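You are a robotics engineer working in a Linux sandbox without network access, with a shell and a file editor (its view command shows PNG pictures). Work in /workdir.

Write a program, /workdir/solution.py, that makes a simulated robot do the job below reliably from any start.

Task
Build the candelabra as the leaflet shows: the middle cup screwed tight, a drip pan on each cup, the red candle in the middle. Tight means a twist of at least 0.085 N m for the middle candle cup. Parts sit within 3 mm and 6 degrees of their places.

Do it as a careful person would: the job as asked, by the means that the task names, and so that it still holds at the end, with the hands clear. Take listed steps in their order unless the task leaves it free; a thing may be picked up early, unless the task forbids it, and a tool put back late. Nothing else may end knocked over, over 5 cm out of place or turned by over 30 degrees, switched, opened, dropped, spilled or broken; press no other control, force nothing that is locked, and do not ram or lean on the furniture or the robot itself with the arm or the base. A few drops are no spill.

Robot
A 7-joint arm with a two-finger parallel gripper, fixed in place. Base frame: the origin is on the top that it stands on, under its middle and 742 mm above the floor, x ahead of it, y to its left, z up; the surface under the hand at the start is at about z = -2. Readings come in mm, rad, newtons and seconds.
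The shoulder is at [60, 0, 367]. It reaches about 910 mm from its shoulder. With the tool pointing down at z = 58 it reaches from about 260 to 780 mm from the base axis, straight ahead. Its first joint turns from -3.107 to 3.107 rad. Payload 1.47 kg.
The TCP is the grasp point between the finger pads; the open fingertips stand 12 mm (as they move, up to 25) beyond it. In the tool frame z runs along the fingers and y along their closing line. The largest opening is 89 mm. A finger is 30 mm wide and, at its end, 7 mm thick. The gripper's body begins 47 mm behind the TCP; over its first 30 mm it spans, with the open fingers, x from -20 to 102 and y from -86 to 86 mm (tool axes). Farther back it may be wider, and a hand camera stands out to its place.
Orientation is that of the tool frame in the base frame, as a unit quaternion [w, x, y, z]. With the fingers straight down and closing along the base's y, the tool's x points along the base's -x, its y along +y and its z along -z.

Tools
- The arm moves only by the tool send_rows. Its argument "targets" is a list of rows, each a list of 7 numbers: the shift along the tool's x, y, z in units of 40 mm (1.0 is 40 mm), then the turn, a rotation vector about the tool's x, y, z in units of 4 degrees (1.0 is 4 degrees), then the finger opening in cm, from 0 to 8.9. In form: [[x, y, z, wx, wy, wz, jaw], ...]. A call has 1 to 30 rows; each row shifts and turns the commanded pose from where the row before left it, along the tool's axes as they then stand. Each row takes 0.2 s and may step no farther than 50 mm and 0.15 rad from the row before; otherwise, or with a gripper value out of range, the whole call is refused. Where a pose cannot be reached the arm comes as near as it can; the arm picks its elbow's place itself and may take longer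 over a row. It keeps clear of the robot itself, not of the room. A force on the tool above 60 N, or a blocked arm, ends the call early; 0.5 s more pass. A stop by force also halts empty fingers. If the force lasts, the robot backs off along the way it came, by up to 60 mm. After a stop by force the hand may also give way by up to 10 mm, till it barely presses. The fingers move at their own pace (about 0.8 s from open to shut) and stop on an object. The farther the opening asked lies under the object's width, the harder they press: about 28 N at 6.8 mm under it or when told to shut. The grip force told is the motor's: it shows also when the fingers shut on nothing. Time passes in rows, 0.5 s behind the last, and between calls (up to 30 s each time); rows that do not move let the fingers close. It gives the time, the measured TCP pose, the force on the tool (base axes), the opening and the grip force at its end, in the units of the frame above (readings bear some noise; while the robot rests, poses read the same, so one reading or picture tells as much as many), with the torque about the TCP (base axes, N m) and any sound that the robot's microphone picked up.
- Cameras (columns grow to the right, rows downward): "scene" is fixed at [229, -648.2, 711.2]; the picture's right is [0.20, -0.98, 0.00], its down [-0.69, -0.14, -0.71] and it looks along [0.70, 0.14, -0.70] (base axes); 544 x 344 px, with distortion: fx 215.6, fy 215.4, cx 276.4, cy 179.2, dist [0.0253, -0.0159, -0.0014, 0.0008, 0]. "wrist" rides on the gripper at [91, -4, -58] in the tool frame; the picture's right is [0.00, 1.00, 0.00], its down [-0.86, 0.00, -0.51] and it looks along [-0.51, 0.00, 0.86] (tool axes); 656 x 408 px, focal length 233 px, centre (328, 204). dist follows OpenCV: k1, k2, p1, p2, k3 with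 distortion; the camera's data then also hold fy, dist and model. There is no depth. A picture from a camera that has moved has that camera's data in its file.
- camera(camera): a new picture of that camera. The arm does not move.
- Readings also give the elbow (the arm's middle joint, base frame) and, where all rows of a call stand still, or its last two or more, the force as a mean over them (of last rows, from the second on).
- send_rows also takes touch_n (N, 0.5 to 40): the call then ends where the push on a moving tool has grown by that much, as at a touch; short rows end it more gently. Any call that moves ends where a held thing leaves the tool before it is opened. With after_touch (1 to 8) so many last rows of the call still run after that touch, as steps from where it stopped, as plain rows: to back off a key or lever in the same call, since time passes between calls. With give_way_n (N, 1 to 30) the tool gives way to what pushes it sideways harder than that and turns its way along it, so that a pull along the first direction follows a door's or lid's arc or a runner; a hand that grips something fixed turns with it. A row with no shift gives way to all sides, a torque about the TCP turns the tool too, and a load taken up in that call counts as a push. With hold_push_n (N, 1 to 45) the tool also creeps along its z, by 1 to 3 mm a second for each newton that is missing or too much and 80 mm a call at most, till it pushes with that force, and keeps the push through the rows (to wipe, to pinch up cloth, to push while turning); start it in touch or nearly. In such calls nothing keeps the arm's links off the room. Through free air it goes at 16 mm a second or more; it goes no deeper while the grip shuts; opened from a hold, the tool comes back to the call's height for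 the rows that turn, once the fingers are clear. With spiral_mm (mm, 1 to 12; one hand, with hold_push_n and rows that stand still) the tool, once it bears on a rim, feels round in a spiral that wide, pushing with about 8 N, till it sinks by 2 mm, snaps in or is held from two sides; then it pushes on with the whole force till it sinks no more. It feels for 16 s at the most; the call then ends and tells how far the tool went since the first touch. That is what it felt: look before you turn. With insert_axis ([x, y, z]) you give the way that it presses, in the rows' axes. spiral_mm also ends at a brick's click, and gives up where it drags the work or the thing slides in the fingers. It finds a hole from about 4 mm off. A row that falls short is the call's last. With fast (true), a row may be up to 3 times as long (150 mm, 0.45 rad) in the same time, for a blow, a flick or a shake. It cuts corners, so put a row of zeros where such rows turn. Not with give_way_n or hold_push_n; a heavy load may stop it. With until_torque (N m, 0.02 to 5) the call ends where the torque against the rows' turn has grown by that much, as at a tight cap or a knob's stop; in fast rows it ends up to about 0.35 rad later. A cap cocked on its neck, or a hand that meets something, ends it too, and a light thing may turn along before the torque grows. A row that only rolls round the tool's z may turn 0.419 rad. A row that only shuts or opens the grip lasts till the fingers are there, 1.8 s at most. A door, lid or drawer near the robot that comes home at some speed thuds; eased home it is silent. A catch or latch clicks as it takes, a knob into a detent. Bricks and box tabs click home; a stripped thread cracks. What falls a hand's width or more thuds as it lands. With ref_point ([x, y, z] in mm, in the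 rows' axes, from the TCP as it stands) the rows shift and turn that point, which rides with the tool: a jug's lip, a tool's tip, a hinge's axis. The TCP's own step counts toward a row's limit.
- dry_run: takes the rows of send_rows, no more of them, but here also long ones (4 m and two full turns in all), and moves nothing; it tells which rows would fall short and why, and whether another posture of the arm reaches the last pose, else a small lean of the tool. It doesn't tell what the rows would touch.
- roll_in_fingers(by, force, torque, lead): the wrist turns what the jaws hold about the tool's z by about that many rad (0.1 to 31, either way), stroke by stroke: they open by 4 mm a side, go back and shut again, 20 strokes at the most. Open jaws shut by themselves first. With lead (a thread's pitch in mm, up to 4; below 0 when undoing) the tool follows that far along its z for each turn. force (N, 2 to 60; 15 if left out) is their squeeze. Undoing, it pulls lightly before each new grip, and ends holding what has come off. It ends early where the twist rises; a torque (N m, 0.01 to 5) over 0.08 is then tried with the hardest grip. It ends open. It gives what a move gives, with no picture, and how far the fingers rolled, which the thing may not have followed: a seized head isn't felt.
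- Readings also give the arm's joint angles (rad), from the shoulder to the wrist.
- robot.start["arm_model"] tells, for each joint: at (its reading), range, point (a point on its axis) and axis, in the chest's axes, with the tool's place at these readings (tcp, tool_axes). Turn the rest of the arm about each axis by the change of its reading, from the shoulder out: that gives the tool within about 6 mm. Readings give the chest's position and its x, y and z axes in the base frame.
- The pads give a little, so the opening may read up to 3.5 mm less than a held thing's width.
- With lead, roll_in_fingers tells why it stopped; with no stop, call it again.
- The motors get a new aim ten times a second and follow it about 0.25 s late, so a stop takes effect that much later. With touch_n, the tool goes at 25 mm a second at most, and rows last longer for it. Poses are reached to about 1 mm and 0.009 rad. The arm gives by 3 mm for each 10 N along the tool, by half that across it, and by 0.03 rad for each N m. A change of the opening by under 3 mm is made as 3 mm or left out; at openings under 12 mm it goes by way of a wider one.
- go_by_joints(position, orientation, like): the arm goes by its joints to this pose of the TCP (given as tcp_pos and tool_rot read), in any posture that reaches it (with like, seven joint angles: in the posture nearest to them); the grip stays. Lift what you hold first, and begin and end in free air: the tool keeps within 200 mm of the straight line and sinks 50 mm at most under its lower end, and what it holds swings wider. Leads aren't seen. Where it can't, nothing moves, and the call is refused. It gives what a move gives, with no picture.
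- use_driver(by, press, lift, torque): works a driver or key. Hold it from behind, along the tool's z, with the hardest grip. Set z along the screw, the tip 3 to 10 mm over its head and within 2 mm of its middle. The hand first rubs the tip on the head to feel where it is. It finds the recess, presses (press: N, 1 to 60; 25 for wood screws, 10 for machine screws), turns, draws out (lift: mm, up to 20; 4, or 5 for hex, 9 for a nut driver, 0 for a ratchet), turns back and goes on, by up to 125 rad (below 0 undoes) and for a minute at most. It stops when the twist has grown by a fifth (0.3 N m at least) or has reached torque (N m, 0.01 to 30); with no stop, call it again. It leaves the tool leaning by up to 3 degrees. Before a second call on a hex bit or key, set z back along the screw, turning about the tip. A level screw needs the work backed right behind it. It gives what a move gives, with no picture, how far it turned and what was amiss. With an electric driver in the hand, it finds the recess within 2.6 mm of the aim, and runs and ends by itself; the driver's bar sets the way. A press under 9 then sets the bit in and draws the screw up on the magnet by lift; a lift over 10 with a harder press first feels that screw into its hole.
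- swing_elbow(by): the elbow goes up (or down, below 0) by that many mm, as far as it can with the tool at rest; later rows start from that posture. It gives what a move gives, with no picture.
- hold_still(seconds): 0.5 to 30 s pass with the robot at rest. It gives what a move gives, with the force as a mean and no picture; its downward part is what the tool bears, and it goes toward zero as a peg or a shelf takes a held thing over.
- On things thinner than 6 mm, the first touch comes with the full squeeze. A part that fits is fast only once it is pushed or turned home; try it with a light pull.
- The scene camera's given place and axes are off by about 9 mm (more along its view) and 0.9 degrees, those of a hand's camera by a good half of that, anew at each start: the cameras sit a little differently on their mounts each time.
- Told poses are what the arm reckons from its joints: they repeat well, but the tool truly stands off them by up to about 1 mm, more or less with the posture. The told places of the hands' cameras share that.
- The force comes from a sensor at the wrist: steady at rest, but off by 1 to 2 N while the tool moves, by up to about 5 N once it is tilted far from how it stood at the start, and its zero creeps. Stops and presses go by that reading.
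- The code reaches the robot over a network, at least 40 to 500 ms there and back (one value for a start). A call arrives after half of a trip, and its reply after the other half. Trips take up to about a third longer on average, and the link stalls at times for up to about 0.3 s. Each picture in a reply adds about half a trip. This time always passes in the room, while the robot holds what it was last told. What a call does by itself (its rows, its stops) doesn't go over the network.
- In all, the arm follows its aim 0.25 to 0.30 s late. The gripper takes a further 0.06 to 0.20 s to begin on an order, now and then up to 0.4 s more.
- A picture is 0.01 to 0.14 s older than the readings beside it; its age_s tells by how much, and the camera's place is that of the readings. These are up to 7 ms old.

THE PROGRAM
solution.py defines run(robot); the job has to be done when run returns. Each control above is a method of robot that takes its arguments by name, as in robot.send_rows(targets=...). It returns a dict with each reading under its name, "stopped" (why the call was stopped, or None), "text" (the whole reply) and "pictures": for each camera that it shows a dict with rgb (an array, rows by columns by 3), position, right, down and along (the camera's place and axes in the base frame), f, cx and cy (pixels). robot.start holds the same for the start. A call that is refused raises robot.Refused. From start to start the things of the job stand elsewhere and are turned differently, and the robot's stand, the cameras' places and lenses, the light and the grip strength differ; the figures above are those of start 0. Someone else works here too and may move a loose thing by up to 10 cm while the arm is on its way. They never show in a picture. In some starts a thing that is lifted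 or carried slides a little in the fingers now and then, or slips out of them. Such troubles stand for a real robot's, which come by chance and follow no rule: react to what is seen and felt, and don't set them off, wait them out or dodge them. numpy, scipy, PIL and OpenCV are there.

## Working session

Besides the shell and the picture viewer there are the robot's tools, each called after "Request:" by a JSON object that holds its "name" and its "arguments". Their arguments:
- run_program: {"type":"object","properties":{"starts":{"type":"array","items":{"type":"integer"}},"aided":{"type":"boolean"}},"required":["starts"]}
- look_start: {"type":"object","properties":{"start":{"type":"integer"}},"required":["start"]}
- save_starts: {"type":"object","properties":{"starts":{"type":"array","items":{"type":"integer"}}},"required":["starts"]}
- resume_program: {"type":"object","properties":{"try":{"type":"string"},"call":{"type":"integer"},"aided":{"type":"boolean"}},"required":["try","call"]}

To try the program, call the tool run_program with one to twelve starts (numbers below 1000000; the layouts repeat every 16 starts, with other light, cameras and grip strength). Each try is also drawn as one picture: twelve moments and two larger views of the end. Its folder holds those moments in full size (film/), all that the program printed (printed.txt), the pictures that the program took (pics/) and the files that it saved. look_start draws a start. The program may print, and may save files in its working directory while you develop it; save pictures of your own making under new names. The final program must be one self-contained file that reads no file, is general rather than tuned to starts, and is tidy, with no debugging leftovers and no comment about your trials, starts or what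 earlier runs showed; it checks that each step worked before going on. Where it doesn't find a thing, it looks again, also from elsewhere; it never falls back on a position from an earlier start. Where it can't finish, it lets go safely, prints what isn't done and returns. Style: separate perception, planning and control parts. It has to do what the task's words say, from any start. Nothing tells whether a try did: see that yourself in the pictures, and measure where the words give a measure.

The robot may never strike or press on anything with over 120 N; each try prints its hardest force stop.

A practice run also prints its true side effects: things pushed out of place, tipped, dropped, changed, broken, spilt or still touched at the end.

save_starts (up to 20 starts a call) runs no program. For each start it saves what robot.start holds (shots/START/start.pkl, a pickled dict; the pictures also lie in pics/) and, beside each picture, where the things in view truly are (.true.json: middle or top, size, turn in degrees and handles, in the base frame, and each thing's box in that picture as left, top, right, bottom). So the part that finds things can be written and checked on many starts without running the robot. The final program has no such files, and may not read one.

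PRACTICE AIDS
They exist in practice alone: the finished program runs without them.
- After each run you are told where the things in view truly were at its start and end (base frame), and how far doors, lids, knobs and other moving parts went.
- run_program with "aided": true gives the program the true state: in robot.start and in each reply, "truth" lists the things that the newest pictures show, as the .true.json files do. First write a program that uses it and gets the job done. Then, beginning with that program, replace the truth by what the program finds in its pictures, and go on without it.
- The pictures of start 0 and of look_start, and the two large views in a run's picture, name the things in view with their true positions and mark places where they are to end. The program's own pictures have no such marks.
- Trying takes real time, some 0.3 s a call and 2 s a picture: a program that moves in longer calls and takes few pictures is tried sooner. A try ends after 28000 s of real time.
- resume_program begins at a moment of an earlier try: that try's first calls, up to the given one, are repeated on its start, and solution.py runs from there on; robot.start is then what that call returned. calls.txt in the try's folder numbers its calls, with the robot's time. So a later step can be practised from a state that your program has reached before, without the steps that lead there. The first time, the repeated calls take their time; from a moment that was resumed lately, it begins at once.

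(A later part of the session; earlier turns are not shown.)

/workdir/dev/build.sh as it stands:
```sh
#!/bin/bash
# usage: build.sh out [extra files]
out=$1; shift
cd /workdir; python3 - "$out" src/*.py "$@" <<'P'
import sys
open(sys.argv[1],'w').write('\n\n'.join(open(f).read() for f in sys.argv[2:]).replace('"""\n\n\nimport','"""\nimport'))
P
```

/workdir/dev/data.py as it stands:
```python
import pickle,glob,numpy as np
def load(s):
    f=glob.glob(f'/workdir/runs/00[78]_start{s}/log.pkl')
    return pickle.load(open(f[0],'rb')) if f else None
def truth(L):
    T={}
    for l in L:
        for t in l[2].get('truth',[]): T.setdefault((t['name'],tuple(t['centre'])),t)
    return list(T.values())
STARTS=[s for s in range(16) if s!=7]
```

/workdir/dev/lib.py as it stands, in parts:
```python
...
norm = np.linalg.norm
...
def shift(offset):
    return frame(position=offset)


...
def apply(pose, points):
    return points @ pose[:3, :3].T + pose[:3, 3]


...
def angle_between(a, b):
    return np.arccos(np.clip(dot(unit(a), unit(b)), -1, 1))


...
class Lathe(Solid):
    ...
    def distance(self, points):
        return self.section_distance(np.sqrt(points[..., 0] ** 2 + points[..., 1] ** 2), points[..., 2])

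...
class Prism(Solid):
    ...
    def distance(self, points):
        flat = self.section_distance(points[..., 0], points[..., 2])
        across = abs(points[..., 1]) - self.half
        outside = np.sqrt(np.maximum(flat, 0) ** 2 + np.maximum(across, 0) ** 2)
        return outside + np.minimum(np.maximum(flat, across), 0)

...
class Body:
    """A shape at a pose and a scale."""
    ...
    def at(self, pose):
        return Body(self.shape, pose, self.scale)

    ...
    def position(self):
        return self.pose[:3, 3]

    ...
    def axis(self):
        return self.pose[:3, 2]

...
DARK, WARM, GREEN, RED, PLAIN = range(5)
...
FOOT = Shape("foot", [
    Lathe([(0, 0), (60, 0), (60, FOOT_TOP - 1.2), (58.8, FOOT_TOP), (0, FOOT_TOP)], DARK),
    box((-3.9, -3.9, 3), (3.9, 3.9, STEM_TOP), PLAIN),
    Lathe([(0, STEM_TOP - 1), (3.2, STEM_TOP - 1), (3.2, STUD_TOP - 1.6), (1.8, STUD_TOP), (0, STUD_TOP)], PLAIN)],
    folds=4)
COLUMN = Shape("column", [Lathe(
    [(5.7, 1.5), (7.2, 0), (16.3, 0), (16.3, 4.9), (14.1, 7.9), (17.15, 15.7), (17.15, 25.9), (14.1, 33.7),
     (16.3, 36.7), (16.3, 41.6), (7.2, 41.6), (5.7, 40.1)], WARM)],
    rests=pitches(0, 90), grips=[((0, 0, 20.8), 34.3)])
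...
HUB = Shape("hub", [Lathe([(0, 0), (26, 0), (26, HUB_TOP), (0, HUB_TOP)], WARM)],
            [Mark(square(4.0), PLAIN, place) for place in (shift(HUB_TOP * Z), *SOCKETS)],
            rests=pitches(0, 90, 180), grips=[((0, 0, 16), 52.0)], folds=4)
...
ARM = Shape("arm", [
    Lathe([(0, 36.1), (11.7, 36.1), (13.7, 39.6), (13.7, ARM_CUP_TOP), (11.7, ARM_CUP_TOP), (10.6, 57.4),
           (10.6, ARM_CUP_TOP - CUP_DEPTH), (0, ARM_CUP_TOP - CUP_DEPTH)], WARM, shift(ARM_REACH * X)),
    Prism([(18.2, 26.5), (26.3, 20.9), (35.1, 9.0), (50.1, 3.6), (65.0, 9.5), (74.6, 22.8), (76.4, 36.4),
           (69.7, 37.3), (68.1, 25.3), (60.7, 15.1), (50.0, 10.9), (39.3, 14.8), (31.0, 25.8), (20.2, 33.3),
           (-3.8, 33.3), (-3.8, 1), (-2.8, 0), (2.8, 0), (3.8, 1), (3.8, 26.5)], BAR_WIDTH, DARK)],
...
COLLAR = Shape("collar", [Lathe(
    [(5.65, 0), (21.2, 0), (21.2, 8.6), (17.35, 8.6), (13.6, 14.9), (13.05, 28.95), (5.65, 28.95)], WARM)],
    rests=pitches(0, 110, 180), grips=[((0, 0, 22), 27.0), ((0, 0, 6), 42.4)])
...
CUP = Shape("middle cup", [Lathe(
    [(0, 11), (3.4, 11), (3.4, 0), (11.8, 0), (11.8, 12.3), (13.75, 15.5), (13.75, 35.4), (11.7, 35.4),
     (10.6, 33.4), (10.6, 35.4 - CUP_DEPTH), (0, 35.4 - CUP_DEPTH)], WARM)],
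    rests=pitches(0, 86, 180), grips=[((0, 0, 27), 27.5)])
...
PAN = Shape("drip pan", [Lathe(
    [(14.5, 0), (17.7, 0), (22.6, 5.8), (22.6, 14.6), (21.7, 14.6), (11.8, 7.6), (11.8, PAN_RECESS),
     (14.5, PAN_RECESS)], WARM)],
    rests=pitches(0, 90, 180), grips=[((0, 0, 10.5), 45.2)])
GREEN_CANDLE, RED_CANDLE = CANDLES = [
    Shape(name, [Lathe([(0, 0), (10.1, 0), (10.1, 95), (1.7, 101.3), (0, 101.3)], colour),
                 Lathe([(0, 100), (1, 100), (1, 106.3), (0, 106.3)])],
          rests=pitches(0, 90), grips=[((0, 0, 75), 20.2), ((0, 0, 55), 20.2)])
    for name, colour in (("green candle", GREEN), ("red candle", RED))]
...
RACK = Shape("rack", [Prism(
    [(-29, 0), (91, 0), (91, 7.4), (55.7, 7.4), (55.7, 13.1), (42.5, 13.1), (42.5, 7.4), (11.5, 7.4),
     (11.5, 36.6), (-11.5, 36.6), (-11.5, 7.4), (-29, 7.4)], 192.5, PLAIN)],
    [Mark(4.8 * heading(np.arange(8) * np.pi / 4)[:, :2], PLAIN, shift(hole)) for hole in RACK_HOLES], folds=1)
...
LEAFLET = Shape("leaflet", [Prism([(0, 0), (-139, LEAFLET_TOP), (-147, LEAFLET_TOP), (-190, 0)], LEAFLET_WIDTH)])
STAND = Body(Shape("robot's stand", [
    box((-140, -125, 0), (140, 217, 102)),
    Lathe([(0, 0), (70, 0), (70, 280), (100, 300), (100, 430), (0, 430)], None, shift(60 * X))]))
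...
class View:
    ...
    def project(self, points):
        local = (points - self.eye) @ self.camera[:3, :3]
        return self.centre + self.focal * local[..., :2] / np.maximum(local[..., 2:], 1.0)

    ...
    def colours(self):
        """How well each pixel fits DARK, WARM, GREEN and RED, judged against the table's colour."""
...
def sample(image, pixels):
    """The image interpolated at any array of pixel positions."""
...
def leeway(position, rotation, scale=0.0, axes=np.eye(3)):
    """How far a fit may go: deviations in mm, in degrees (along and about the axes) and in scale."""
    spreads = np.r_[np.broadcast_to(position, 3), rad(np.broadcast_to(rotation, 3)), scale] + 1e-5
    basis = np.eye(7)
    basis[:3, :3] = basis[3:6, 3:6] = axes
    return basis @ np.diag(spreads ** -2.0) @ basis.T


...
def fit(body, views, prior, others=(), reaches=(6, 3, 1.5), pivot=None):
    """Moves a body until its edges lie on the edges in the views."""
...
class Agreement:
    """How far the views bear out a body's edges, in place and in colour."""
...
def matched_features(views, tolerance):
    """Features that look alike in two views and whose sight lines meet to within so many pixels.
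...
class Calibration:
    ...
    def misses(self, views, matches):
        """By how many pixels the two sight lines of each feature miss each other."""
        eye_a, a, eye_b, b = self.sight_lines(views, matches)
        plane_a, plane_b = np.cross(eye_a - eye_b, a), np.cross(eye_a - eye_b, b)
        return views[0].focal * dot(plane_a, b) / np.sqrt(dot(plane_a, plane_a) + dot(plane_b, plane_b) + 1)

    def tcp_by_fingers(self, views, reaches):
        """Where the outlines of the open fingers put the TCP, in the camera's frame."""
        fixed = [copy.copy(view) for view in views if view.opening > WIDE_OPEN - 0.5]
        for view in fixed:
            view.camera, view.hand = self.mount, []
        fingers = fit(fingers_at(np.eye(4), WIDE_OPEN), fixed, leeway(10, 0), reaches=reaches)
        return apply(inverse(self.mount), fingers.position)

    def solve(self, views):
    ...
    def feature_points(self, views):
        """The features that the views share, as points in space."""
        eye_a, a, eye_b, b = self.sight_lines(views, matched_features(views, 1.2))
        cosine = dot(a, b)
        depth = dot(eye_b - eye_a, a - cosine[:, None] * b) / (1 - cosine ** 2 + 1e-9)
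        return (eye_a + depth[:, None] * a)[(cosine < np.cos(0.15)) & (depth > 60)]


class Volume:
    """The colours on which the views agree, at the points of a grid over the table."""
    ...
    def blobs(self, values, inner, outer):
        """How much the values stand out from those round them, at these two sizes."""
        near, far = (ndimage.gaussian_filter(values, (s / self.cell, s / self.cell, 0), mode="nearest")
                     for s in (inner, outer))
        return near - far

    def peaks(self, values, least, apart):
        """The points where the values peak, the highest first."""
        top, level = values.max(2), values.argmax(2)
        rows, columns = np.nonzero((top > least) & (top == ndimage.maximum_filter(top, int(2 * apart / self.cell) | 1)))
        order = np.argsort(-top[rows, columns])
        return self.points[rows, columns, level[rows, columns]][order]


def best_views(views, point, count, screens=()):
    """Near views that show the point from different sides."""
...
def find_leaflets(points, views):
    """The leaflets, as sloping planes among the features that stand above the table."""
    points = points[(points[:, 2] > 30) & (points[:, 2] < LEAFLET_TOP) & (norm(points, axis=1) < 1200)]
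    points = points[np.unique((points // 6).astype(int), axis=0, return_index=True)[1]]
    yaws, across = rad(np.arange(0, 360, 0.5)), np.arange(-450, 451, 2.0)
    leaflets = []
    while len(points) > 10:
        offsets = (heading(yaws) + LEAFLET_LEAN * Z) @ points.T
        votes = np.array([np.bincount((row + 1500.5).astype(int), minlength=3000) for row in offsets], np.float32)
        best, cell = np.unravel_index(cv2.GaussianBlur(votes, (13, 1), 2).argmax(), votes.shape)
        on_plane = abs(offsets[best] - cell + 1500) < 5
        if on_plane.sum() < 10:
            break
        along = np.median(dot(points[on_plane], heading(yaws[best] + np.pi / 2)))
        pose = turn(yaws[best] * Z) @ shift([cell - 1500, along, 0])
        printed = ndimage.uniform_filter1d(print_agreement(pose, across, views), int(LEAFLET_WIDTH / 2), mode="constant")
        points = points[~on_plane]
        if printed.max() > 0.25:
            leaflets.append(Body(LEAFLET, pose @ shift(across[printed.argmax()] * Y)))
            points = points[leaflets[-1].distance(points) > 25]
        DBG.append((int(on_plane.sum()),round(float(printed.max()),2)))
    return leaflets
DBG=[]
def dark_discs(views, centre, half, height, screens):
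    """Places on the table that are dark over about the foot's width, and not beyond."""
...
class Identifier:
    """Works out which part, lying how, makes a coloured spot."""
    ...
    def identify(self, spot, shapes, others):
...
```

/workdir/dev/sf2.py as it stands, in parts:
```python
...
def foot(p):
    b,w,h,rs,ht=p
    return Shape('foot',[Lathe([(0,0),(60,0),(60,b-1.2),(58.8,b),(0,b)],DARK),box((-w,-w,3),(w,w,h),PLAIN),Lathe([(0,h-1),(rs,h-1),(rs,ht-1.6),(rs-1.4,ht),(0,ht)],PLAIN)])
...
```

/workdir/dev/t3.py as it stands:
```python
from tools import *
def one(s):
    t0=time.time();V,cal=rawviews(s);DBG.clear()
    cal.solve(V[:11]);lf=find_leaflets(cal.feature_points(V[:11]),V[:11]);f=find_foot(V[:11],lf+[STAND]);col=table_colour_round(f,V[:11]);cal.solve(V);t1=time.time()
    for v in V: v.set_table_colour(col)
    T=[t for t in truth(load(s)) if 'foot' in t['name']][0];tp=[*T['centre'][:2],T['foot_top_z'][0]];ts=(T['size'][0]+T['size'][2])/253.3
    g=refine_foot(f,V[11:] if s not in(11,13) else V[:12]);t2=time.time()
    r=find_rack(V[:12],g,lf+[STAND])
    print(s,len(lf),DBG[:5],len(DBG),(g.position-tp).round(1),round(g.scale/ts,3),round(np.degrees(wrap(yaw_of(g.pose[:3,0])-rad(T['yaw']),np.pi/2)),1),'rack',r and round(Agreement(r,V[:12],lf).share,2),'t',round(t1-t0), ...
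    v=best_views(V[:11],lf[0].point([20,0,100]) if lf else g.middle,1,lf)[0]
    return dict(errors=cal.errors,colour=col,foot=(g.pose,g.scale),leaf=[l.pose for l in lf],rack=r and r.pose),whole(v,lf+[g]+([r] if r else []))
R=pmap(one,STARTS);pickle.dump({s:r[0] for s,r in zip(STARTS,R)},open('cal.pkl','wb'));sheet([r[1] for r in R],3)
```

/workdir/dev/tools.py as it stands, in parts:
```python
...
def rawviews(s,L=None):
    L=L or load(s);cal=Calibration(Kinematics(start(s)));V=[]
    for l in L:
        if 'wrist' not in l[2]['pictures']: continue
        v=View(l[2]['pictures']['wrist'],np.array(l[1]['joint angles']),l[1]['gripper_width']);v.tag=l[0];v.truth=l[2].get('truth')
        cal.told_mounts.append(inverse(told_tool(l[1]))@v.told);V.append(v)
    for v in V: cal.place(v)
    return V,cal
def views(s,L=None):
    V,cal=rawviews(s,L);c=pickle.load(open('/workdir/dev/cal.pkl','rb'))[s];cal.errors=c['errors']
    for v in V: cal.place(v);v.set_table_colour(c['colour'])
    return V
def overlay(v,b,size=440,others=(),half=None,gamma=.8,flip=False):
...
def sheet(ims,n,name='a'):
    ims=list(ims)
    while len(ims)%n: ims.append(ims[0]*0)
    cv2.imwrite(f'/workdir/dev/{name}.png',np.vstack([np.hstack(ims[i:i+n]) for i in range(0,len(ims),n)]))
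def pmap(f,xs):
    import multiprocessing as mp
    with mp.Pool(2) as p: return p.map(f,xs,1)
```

View /workdir/dev/a.png

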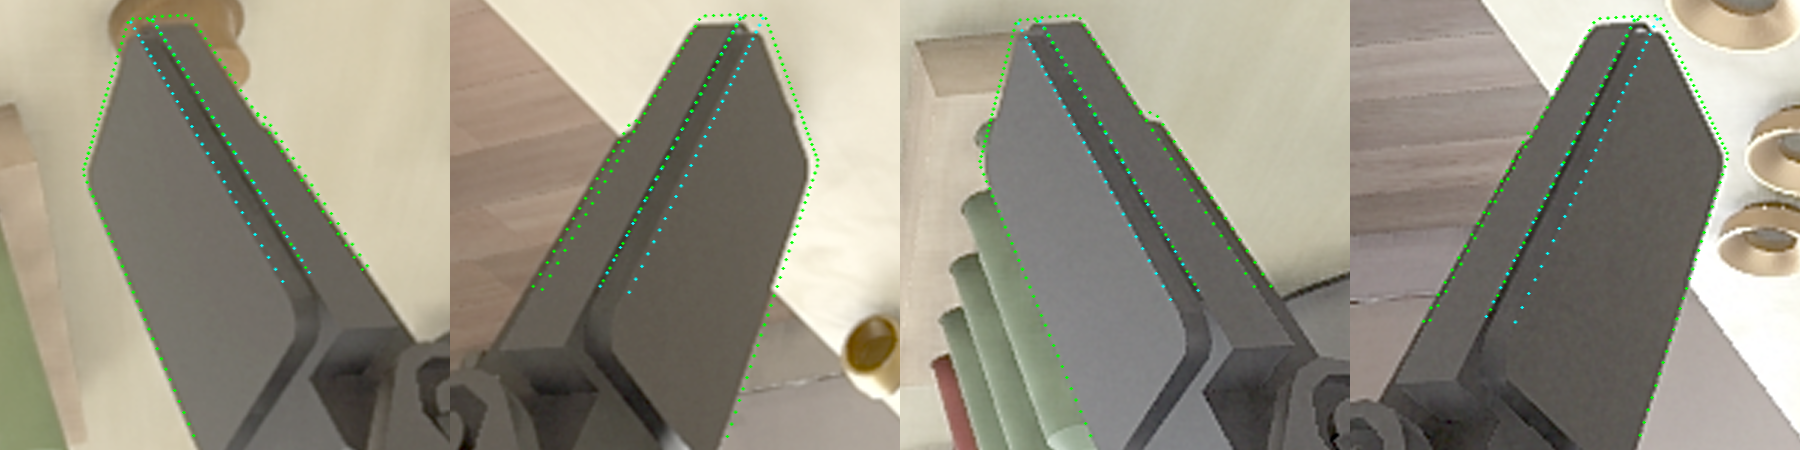

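```bash
cd /workdir/dev && cat > t6.py <<'E'
from tools import *
V,cal=rawviews(4);V=V[:11];cal.solve(V);lf=find_leaflets(cal.feature_points(V),V);print(DBG);sc=lf+[STAND]
print([t for t in truth(load(4)) if 'foot' in t['name']]);out=[]
for spot in dark_discs(V,(400,0),750,0,sc):
    near=best_views(V,spot+60*Z,6,sc);foot=fit(Body(FOOT,shift(spot)),near,leeway(15,0,.1),sc,(10,6,4,2,1.5));print(spot,foot.position,foot.scale,Agreement(foot,near,sc).share)
    out+=[overlay(v,foot,300) for v in near]
if out: sheet(out,6)
E
python3 t6.py
```

```text
[(105, 0.75), (22, 0.05), (16, 0.25), (12, 0.29), (10, 0.05), (11, 0.08)]
[{'name': 'candelabra foot', 'centre': [577.0, -192.0, 64.0], 'size': [122.0, 122.0, 135.0], 'yaw': 118.0, 'tilt': 0, 'foot_top_z': [-4.0, 132.0]}]
[-165. -490.    0.] [-166.78 -488.99    1.42] 1.0012928053099612 0.004495884110223265
[ -45. -635.    0.] [ -60.78 -642.68  -36.26] 1.0586956943513026 0.1708149823728964
```

```bash
cd /workdir && python3 - <<'E'
p='src/34_search.py';s=open(p).read()
s=s.replace("printed.max() > 0.25","printed.max() > 0.43").replace("        DBG.append((int(on_plane.sum()),round(float(printed.max()),2)))\n","").replace("DBG=[]\n","\n")
s+='''

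def coloured_spots(views, centre, half, foot, screens):
    """Places where something of a part's size and colour is, each with the parts that it could be."""
    volume = Volume(views, centre, half, foot.position[2] + np.arange(8, 110, 8), 5, screens)
    for colour, shapes in ((GREEN, [GREEN_CANDLE]), (RED, [RED_CANDLE]), (WARM, [HUB, COLUMN, COLLAR, PAN, CUP, ARM])):
        for spot in volume.peaks(volume.blobs(volume.agreed[..., colour], 10, 25), 0.09, 20)[:30]:
            yield spot, shapes
'''
open(p,'w').write(s)
E
dev/build.sh dev/lib.py; cd dev; sed -i 's/;DBG.clear()//; s/DBG\[:5\],len(DBG),//' t3.py; python3 t3.py | grep '^4'
cat > t7.py <<'E'
from tools import *
C=pickle.load(open('cal.pkl','rb'))
NM={'wooden column':'column','brass hub':'hub','candle arm':'arm','flanged wooden collar':'collar','middle candle cup':'middle cup'}
def one(s):
    t0=time.time();V=views(s)[:11];c=C[s];foot=Body(FOOT,*c['foot']);sc=[Body(LEAFLET,p) for p in c['leaf']]+[STAND];rack=Body(RACK,c['rack'],foot.scale)
    foot=foot.at(shift(-1.5*Z)@foot.pose)
    I=Identifier(V,foot,sc);found=[];un=[]
    for spot,shapes in coloured_spots(V,foot.position,480,foot,sc):
        if any(b.distance(spot[None])[0]<14 for b in found): continue
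        b=I.identify(spot,shapes,found+[rack,foot])
        if b: found.append(b)
        else: un.append(spot)
    T=[t for t in truth(load(s)[:11]) if 'foot' not in t['name']];bad=[]
    for t in T:
        b=min(found,key=lambda b:norm(b.middle-t['centre']));d=norm(b.middle-t['centre'])
        if d>3 or b.shape.name!=NM.get(t['name'],t['name']) or abs(np.degrees(angle_between(b.axis,Z))-t['tilt'])>8: bad.append((t['name'],t['centre'],t['tilt'])+((b.shape.name,round(d),round(b.axis[2],1)) if d<40 else ('none',round(min(norm(np.array(un)-t['centre'],axis=1))) if un else 0)))
    print(s,[sum(b.shape is x for b in found) for x in (COLUMN,HUB,ARM,COLLAR,CUP,PAN,*CANDLES)],'un',len(un),round(time.time()-t0),bad,flush=True)
    return [(b.shape.name,b.pose) for b in found]
S=[int(a) for a in sys.argv[1:]] or STARTS
R=pmap(one,S)
if S==STARTS: pickle.dump(dict(zip(S,R)),open('parts.pkl','wb'))
E
time python3 t7.py
```

```text
4 1 [0.1 3.  2.3] 0.995 4.8 rack 0.78 t 5 1 1
1 [1, 1, 4, 1, 1, 0, 0, 0] un 17 10 [('drip pan', [527.0, 163.0, 1.0], 0, 'none', 14), ('green candle', [243.0, 114.0, 50.0], 0, 'none', 40), ('drip pan', [450.0, 217.0, 1.0], 0, 'none', 14), ('green candle', [269.0, 80.0, 50.0], 0, 'none', 32), ('drip pan', [395.0, 280.0, 1.0], 0, 'none', 14), ('green candle', [192.0, 183.0, 50.0], 0, 'none', 16), ('drip pan', [424.0, 79.0, 1.0], 0, 'none', 14), ('green candle', [294.0, 45.0, 50.0], 0, 'none', 40)]
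2 [1, 1, 4, 1, 1, 5, 0, 1] un 3 10 [('green candle', [252.0, -96.0, 53.0], 0, 'none', 307), ('green candle', [251.0, 33.0, 53.0], 0, 'none', 181), ('green candle', [250.0, 76.0, 53.0], 0, 'none', 141), ('green candle', [252.0, -53.0, 53.0], 0, 'none', 264)]
0 [1, 0, 4, 1, 1, 5, 0, 1] un 16 21 [('brass hub', [492.0, -137.0, 14.0], 0, 'none', 24), ('green candle', [692.0, 51.0, 63.0], 0, 'none', 35), ('green candle', [720.0, 92.0, 63.0], 0, 'none', 73), ('green candle', [748.0, 133.0, 63.0], 0, 'none', 61), ('green candle', [636.0, -31.0, 63.0], 0, 'none', 61)]
4 [1, 1, 4, 1, 1, 5, 0, 0] un 11 13 [('wooden column', [630.0, 32.0, 17.0], 0, 'column', 3, np.float64(1.0)), ('candle arm', [868.0, -264.0, 27.0], 52, 'arm', 4, np.float64(0.6)), ('candle arm', [688.0, -123.0, 27.0], 52, 'arm', 3, np.float64(0.6)), ('candle arm', [629.0, -421.0, 27.0], 52, 'arm', 3, np.float64(0.6)), ('candle arm', [743.0, -463.0, 27.0], 52, 'arm', 3, np.float64(0.6)), ('green candle', [369.0, 28.0, 55.0], 0, 'none', 30), ('green candle', [399.0, -7.0, 55.0], 0, 'none', 38), ('green candle', [311.0, 96.0, 55.0], 0, 'none', 46), ('green candle', [428.0, -41.0, 55.0], 0, 'none', 46)]
3 [1, 1, 4, 1, 1, 5, 0, 0] un 15 14 [('green candle', [244.0, 143.0, 54.0], 0, 'none', 36), ('green candle', [282.0, 118.0, 54.0], 0, 'none', 45), ('green candle', [166.0, 194.0, 54.0], 0, 'none', 53), ('green candle', [321.0, 93.0, 54.0], 0, 'none', 36)]
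5 [1, 1, 4, 1, 1, 2, 0, 0] un 7 6 [('drip pan', [436.0, 489.0, -1.0], 0, 'none', 11), ('green candle', [135.0, 261.0, 48.0], 0, 'none', 86), ('green candle', [92.0, 262.0, 48.0], 0, 'none', 128), ('drip pan', [63.0, 432.0, -1.0], 0, 'none', 11), ('green candle', [49.0, 263.0, 48.0], 0, 'none', 171), ('green candle', [177.0, 260.0, 48.0], 0, 'none', 48)]
6 [1, 1, 4, 1, 1, 0, 0, 0] un 5 7 [('drip pan', [336.0, 469.0, 7.0], 0, 'none', 14), ('green candle', [192.0, 260.0, 58.0], 0, 'none', 198), ('drip pan', [247.0, 473.0, 7.0], 0, 'none', 15), ('green candle', [148.0, 260.0, 58.0], 0, 'none', 224), ('drip pan', [58.0, 445.0, 7.0], 0, 'none', 14), ('green candle', [236.0, 259.0, 58.0], 0, 'none', 159), ('drip pan', [387.0, 194.0, 7.0], 0, 'none', 15), ('green candle', [281.0, 258.0, 58.0], 0, 'none', 122)]
9 [1, 1, 4, 1, 1, 5, 0, 0] un 16 15 [('green candle', [242.0, 146.0, 49.0], 0, 'none', 38), ('green candle', [205.0, 168.0, 49.0], 0, 'none', 31), ('green candle', [168.0, 191.0, 49.0], 0, 'none', 51), ('green candle', [279.0, 123.0, 49.0], 0, 'none', 39)]
8 [1, 0, 4, 1, 1, 5, 0, 0] un 18 18 [('brass hub', [450.0, -231.0, 11.0], 0, 'none', 26), ('green candle', [328.0, -32.0, 59.0], 0, 'none', 105), ('green candle', [285.0, -11.0, 59.0], 0, 'none', 61), ('green candle', [372.0, -53.0, 59.0], 0, 'none', 152), ('green candle', [415.0, -74.0, 59.0], 0, 'none', 160)]
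10 [0, 0, 4, 1, 1, 5, 0, 0] un 9 12 [('wooden column', [478.0, 219.0, 14.0], 0, 'none', 6), ('brass hub', [310.0, 408.0, 7.0], 0, 'none', 26), ('green candle', [152.0, 278.0, 53.0], 0, 'none', 48), ('green candle', [106.0, 274.0, 53.0], 0, 'none', 51), ('green candle', [59.0, 270.0, 53.0], 0, 'none', 42), ('green candle', [246.0, 287.0, 53.0], 0, 'none', 44)]
11 [1, 1, 4, 1, 1, 5, 0, 0] un 14 17 [('green candle', [292.0, 25.0, 59.0], 0, 'none', 44), ('green candle', [236.0, 97.0, 59.0], 0, 'none', 44), ('green candle', [208.0, 133.0, 59.0], 0, 'none', 28), ('green candle', [319.0, -11.0, 59.0], 0, 'none', 28)]
12 [1, 1, 4, 1, 1, 5, 0, 0] un 14 13 [('green candle', [280.0, 137.0, 57.0], 0, 'none', 38), ('green candle', [312.0, 105.0, 57.0], 0, 'none', 38), ('green candle', [216.0, 199.0, 57.0], 0, 'none', 38), ('green candle', [344.0, 74.0, 57.0], 0, 'none', 38)]
13 [1, 1, 4, 1, 1, 4, 2, 0] un 7 12 [('green candle', [193.0, 261.0, 51.0], 0, 'none', 36), ('green candle', [107.0, 291.0, 51.0], 0, 'green candle', 35, np.float64(-0.9)), ('drip pan', [44.0, 501.0, -1.0], 0, 'none', 14), ('green candle', [64.0, 307.0, 51.0], 0, 'green candle', 15, np.float64(-1.0)), ('green candle', [236.0, 246.0, 51.0], 0, 'none', 36)]
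14 [1, 1, 4, 1, 1, 5, 0, 1] un 13 13 [('green candle', [273.0, 124.0, 64.0], 0, 'none', 40), ('green candle', [234.0, 156.0, 64.0], 0, 'none', 40), ('green candle', [196.0, 187.0, 64.0], 0, 'none', 3), ('drip pan', [235.0, 50.0, 7.0], 0, 'drip pan', 1, np.float64(1.0)), ('green candle', [350.0, 62.0, 64.0], 0, 'none', 40)]
15 [1, 1, 4, 1, 1, 4, 0, 0] un 21 15 [('drip pan', [491.0, 149.0, -1.0], 0, 'none', 14), ('green candle', [276.0, 76.0, 51.0], 0, 'none', 29), ('green candle', [310.0, 45.0, 51.0], 0, 'none', 29), ('green candle', [208.0, 138.0, 51.0], 0, 'none', 36), ('green candle', [345.0, 14.0, 51.0], 0, 'none', 20)]
real	1m42.249s
user	3m13.529s
sys	0m0.474s
```

View /workdir/dev/a.png

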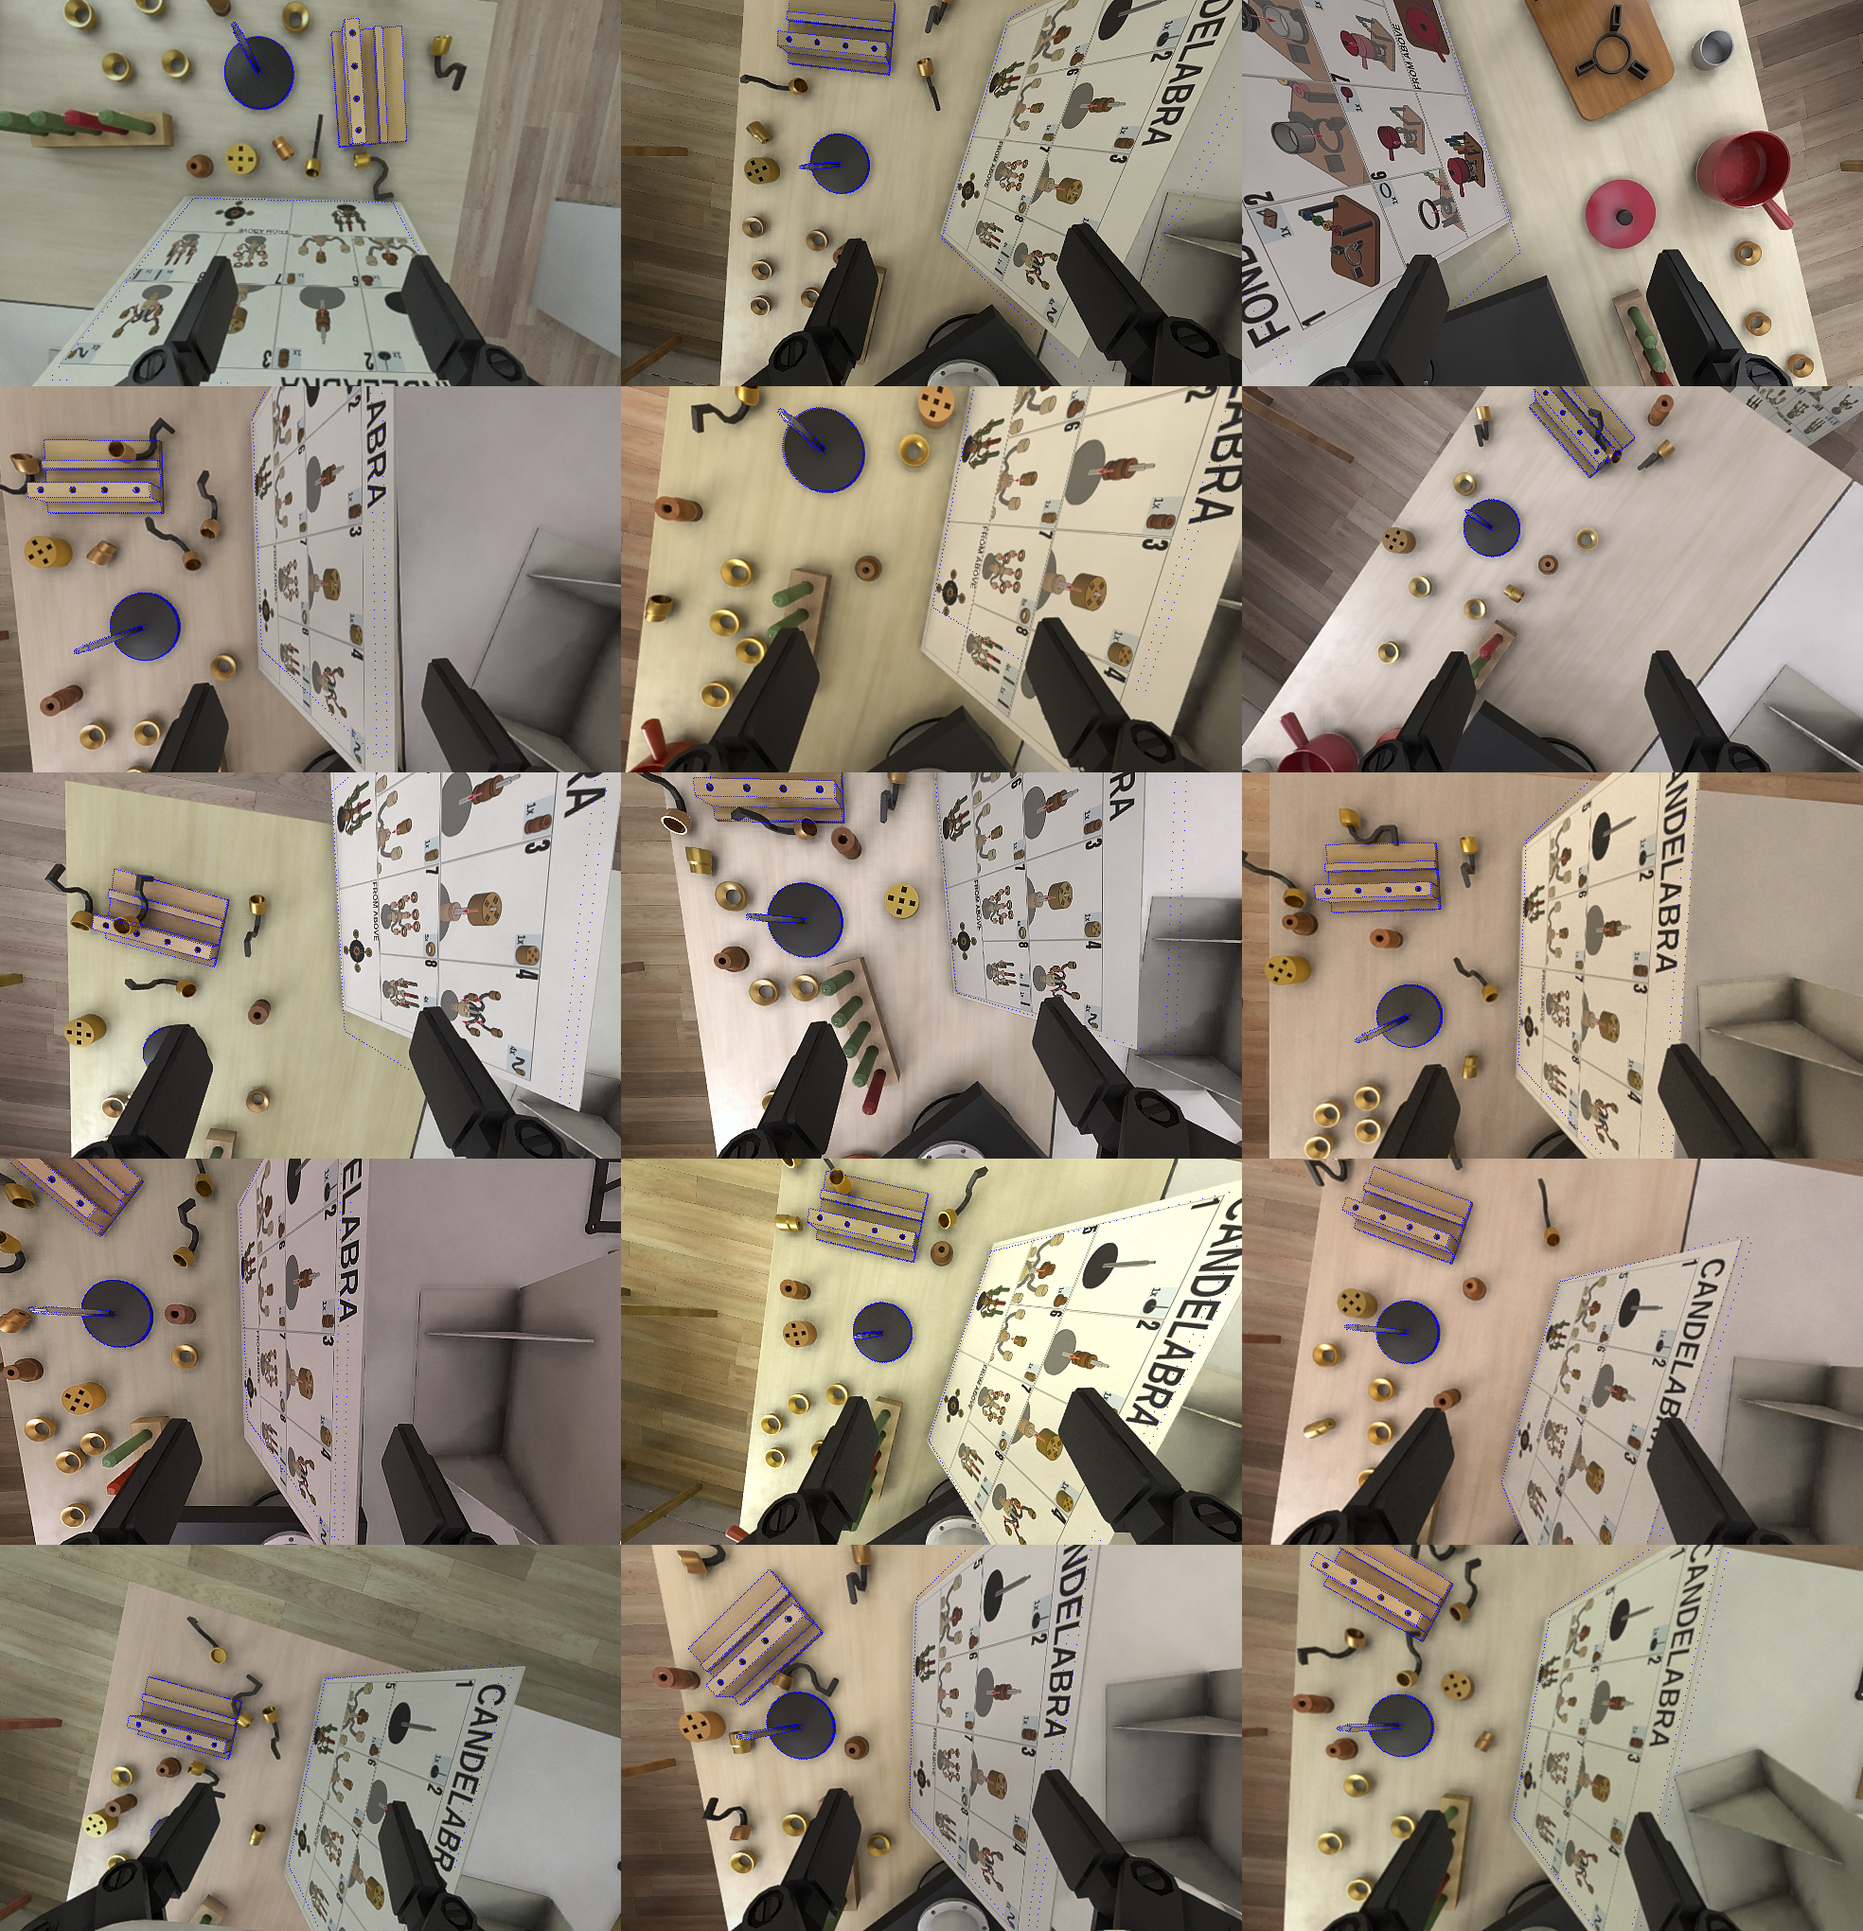

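```bash
cd /workdir/dev && cat > t8.py <<'E'
from tools import *
out=[]
for s in STARTS:
    V=views(s)[:11];T=[t for t in truth(load(s)[:11]) if 'green' in t['name']];c=np.mean([t['centre'] for t in T],0);v=best_views(V,c,1)[0]
    g=np.median([sample(w.image,w.project(np.array(t['centre'])+[0,0,15])) for t in T for w in best_views(V,c,2)],0);l=np.log((g+8)/(v.table_colour+8));print(s,g.round(),v.table_colour.round(),(l[0]-l[[2,1]]),end=' |\n'[s%2*2])
    p=v.project(c);cr=lambda im:cv2.resize(cv2.getRectSubPix(im,(180,120),tuple(p)),None,fx=1.5,fy=1.5)
    out+=[np.vstack([cr(v.rgb[:,:,::-1].copy()),cr((255*v.colours[:,:,1:]).astype(np.uint8))])]
sheet(out[:14],7)
V,cal=rawviews(4);x=pickle.load(open('ba2.pkl','rb'))[4];print(x)
for VV in (V[:11],V,V): cal.solve(VV);print(cal.errors*([1]*3+[100]*3+[1000]*5))
E
python3 t8.py
```

```text
0 [78. 97. 61.] [165. 165. 147.] [ 0.11 -0.2 ] 1 [65. 76. 44.] [176. 165. 135.] [ 0.09 -0.21]
2 [ 91. 105.  72.] [223. 214. 190.] [ 0.06 -0.17] 3 [ 86. 104.  66.] [180. 161. 145.] [ 0.03 -0.28]
4 [ 93. 108.  64.] [193. 178. 140.] [ 0.03 -0.22] 5 [ 93. 108.  76.] [206. 193. 183.] [ 0.07 -0.19]
6 [ 88. 102.  74.] [199. 193. 164.] [-0.03 -0.17] 8 [66. 73. 51.] [210. 194. 183.] [ 0.09 -0.16] 9 [110. 123.  77.] [188. 163. 139.] [ 0.03 -0.24]
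10 [ 95. 110.  69.] [162. 146. 130.] [ 0.08 -0.23] 11 [81. 99. 61.] [206. 199. 157.] [-0.01 -0.22]
12 [ 88. 100.  58.] [203. 175. 153.] [ 0.1  -0.26] 13 [76. 94. 58.] [179. 166. 151.] [ 0.07 -0.26]
14 [74. 86. 51.] [173. 156. 131.] [ 0.06 -0.24] 15 [ 87. 106.  58.] [190. 179. 151.] [ 0.14 -0.24]
[ 2.63  2.89  3.42  0.03 -0.75 -0.57  1.22  0.88 -1.01  0.11  0.16]
[ 3.19  2.06  4.79 -0.14 -0.96 -0.52 -0.7  -0.64 -0.44 -0.63 -0.59]
[ 0.77  2.59  4.33 -0.04 -0.27 -0.64  3.14  2.87 -0.63  2.33  1.16]
[ 0.88  2.9   4.49  0.05 -0.3  -0.63  2.99  2.82 -0.84  2.13  1.15]
```

View /workdir/dev/a.png

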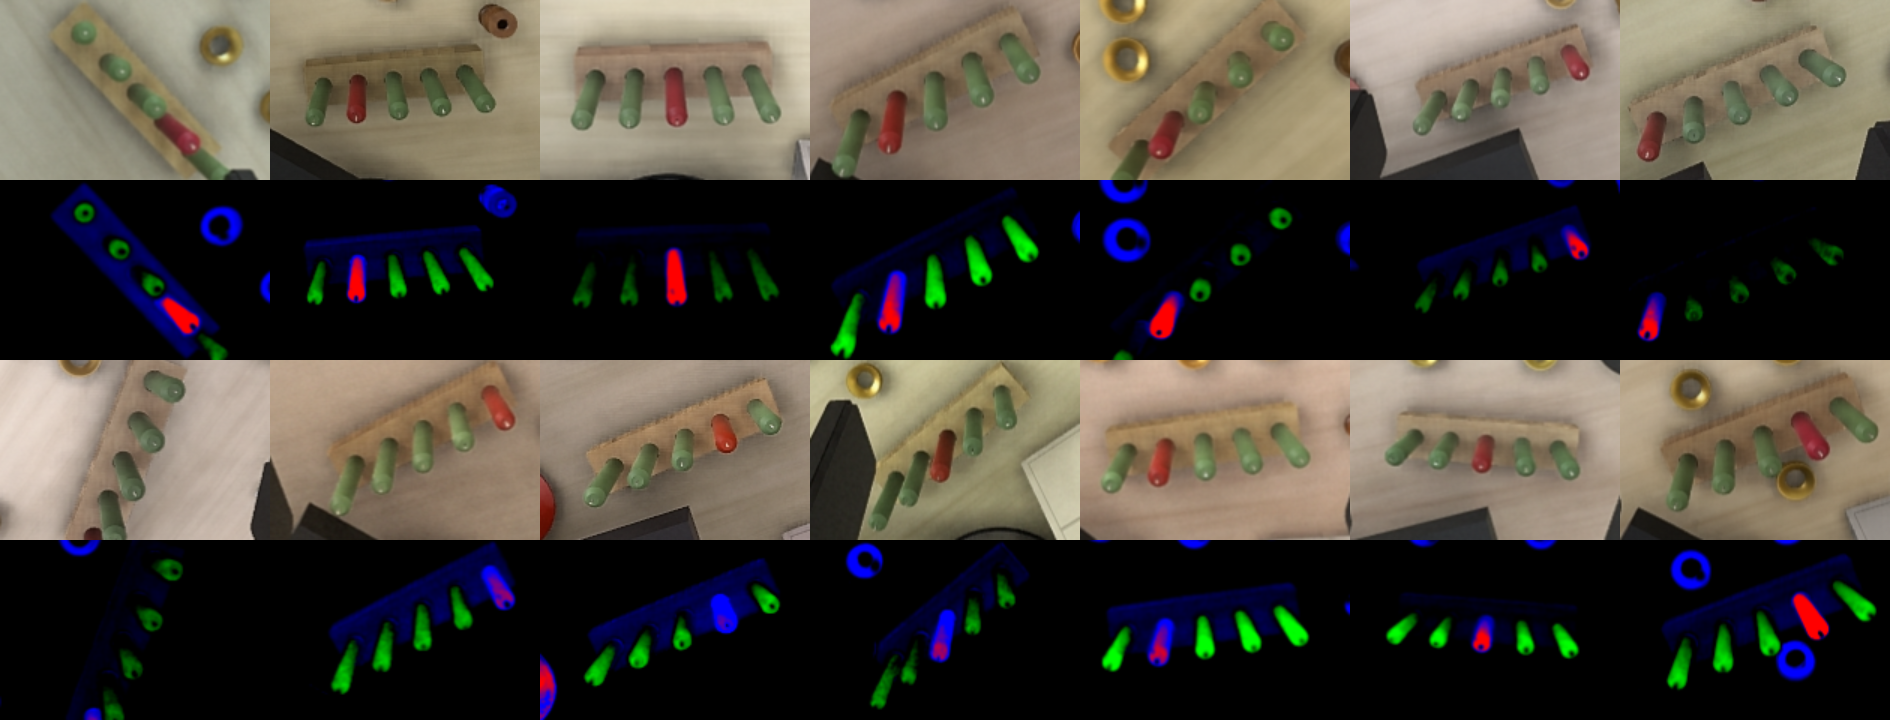

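```bash
cd /workdir/dev && cat > t8.py <<'E'
from tools import *
def one(s):
    V,cal=rawviews(s);cal.solve(V[:11]);cal.solve(V);m=matched_features(V,3);r=abs(cal.misses(V,m))
    print(s,apply(cal.mount,cal.tcp_by_fingers(V,(6,3,1.5))),(cal.errors[6:]*1000).round(1),len(r),[int(100*np.median(r[(m[0]==i)|(m[1]==i)])) for i in range(len(V))])
pmap(one,[4,0,3,12,2,6])
E
python3 t8.py; grep -i -E "stop|block" ../runs/007_start4/printed.txt ../runs/007_start4/calls.txt | head -5
```

```text
4 [-0.17 -1.61 -0.43] [ 3.1  2.9 -0.6  2.3  1.2] 7089 [61, 49, 49, 64, 77, 61, 60, 53, 36, 37, 39, 50, 66, 78, 69, 57, 60, 72, 63]
3 [-0.02  0.28 -0.12] [ 0.6 -0.1 -0.2 -1.2 -0.5] 5260 [57, 40, 40, 46, 81, 43, 29, 30, 34, 31, 30, 41, 44, 64, 87, 64, 62, 56, 57]
2 [0.03 0.37 0.11] [-1.   1.1 -1.1 -1.3 -1.1] 3390 [36, 28, 28, 26, 26, 24, 24, 21, 18, 23, 29, 45, 51, 81, 66, 81, 79, 70, 56]
0 [-0.05 -0.18 -0.07] [-0.2 -0.2 -0.3 -0.2  0.2] 9232 [91, 62, 60, 42, 53, 45, 46, 61, 82, 81, 94, 53, 51, 69, 48, 58, 40, 74, 39]
12 [0.35 0.   0.07] [ 3.1 -1.2 -3.4  0.2  2. ] 9694 [59, 43, 42, 46, 83, 76, 45, 35, 42, 40, 45, 39, 53, 68, 59, 59, 68, 61, 53]
6 [-0.2   0.26 -0.16] [-0.  -0.   0.1 -0.3  0.3] 2302 [51, 58, 48, 60, 111, 61, 72, 56, 40, 22, 42, 39, 45, 66, 53, 62, 47, 72, 47]
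```

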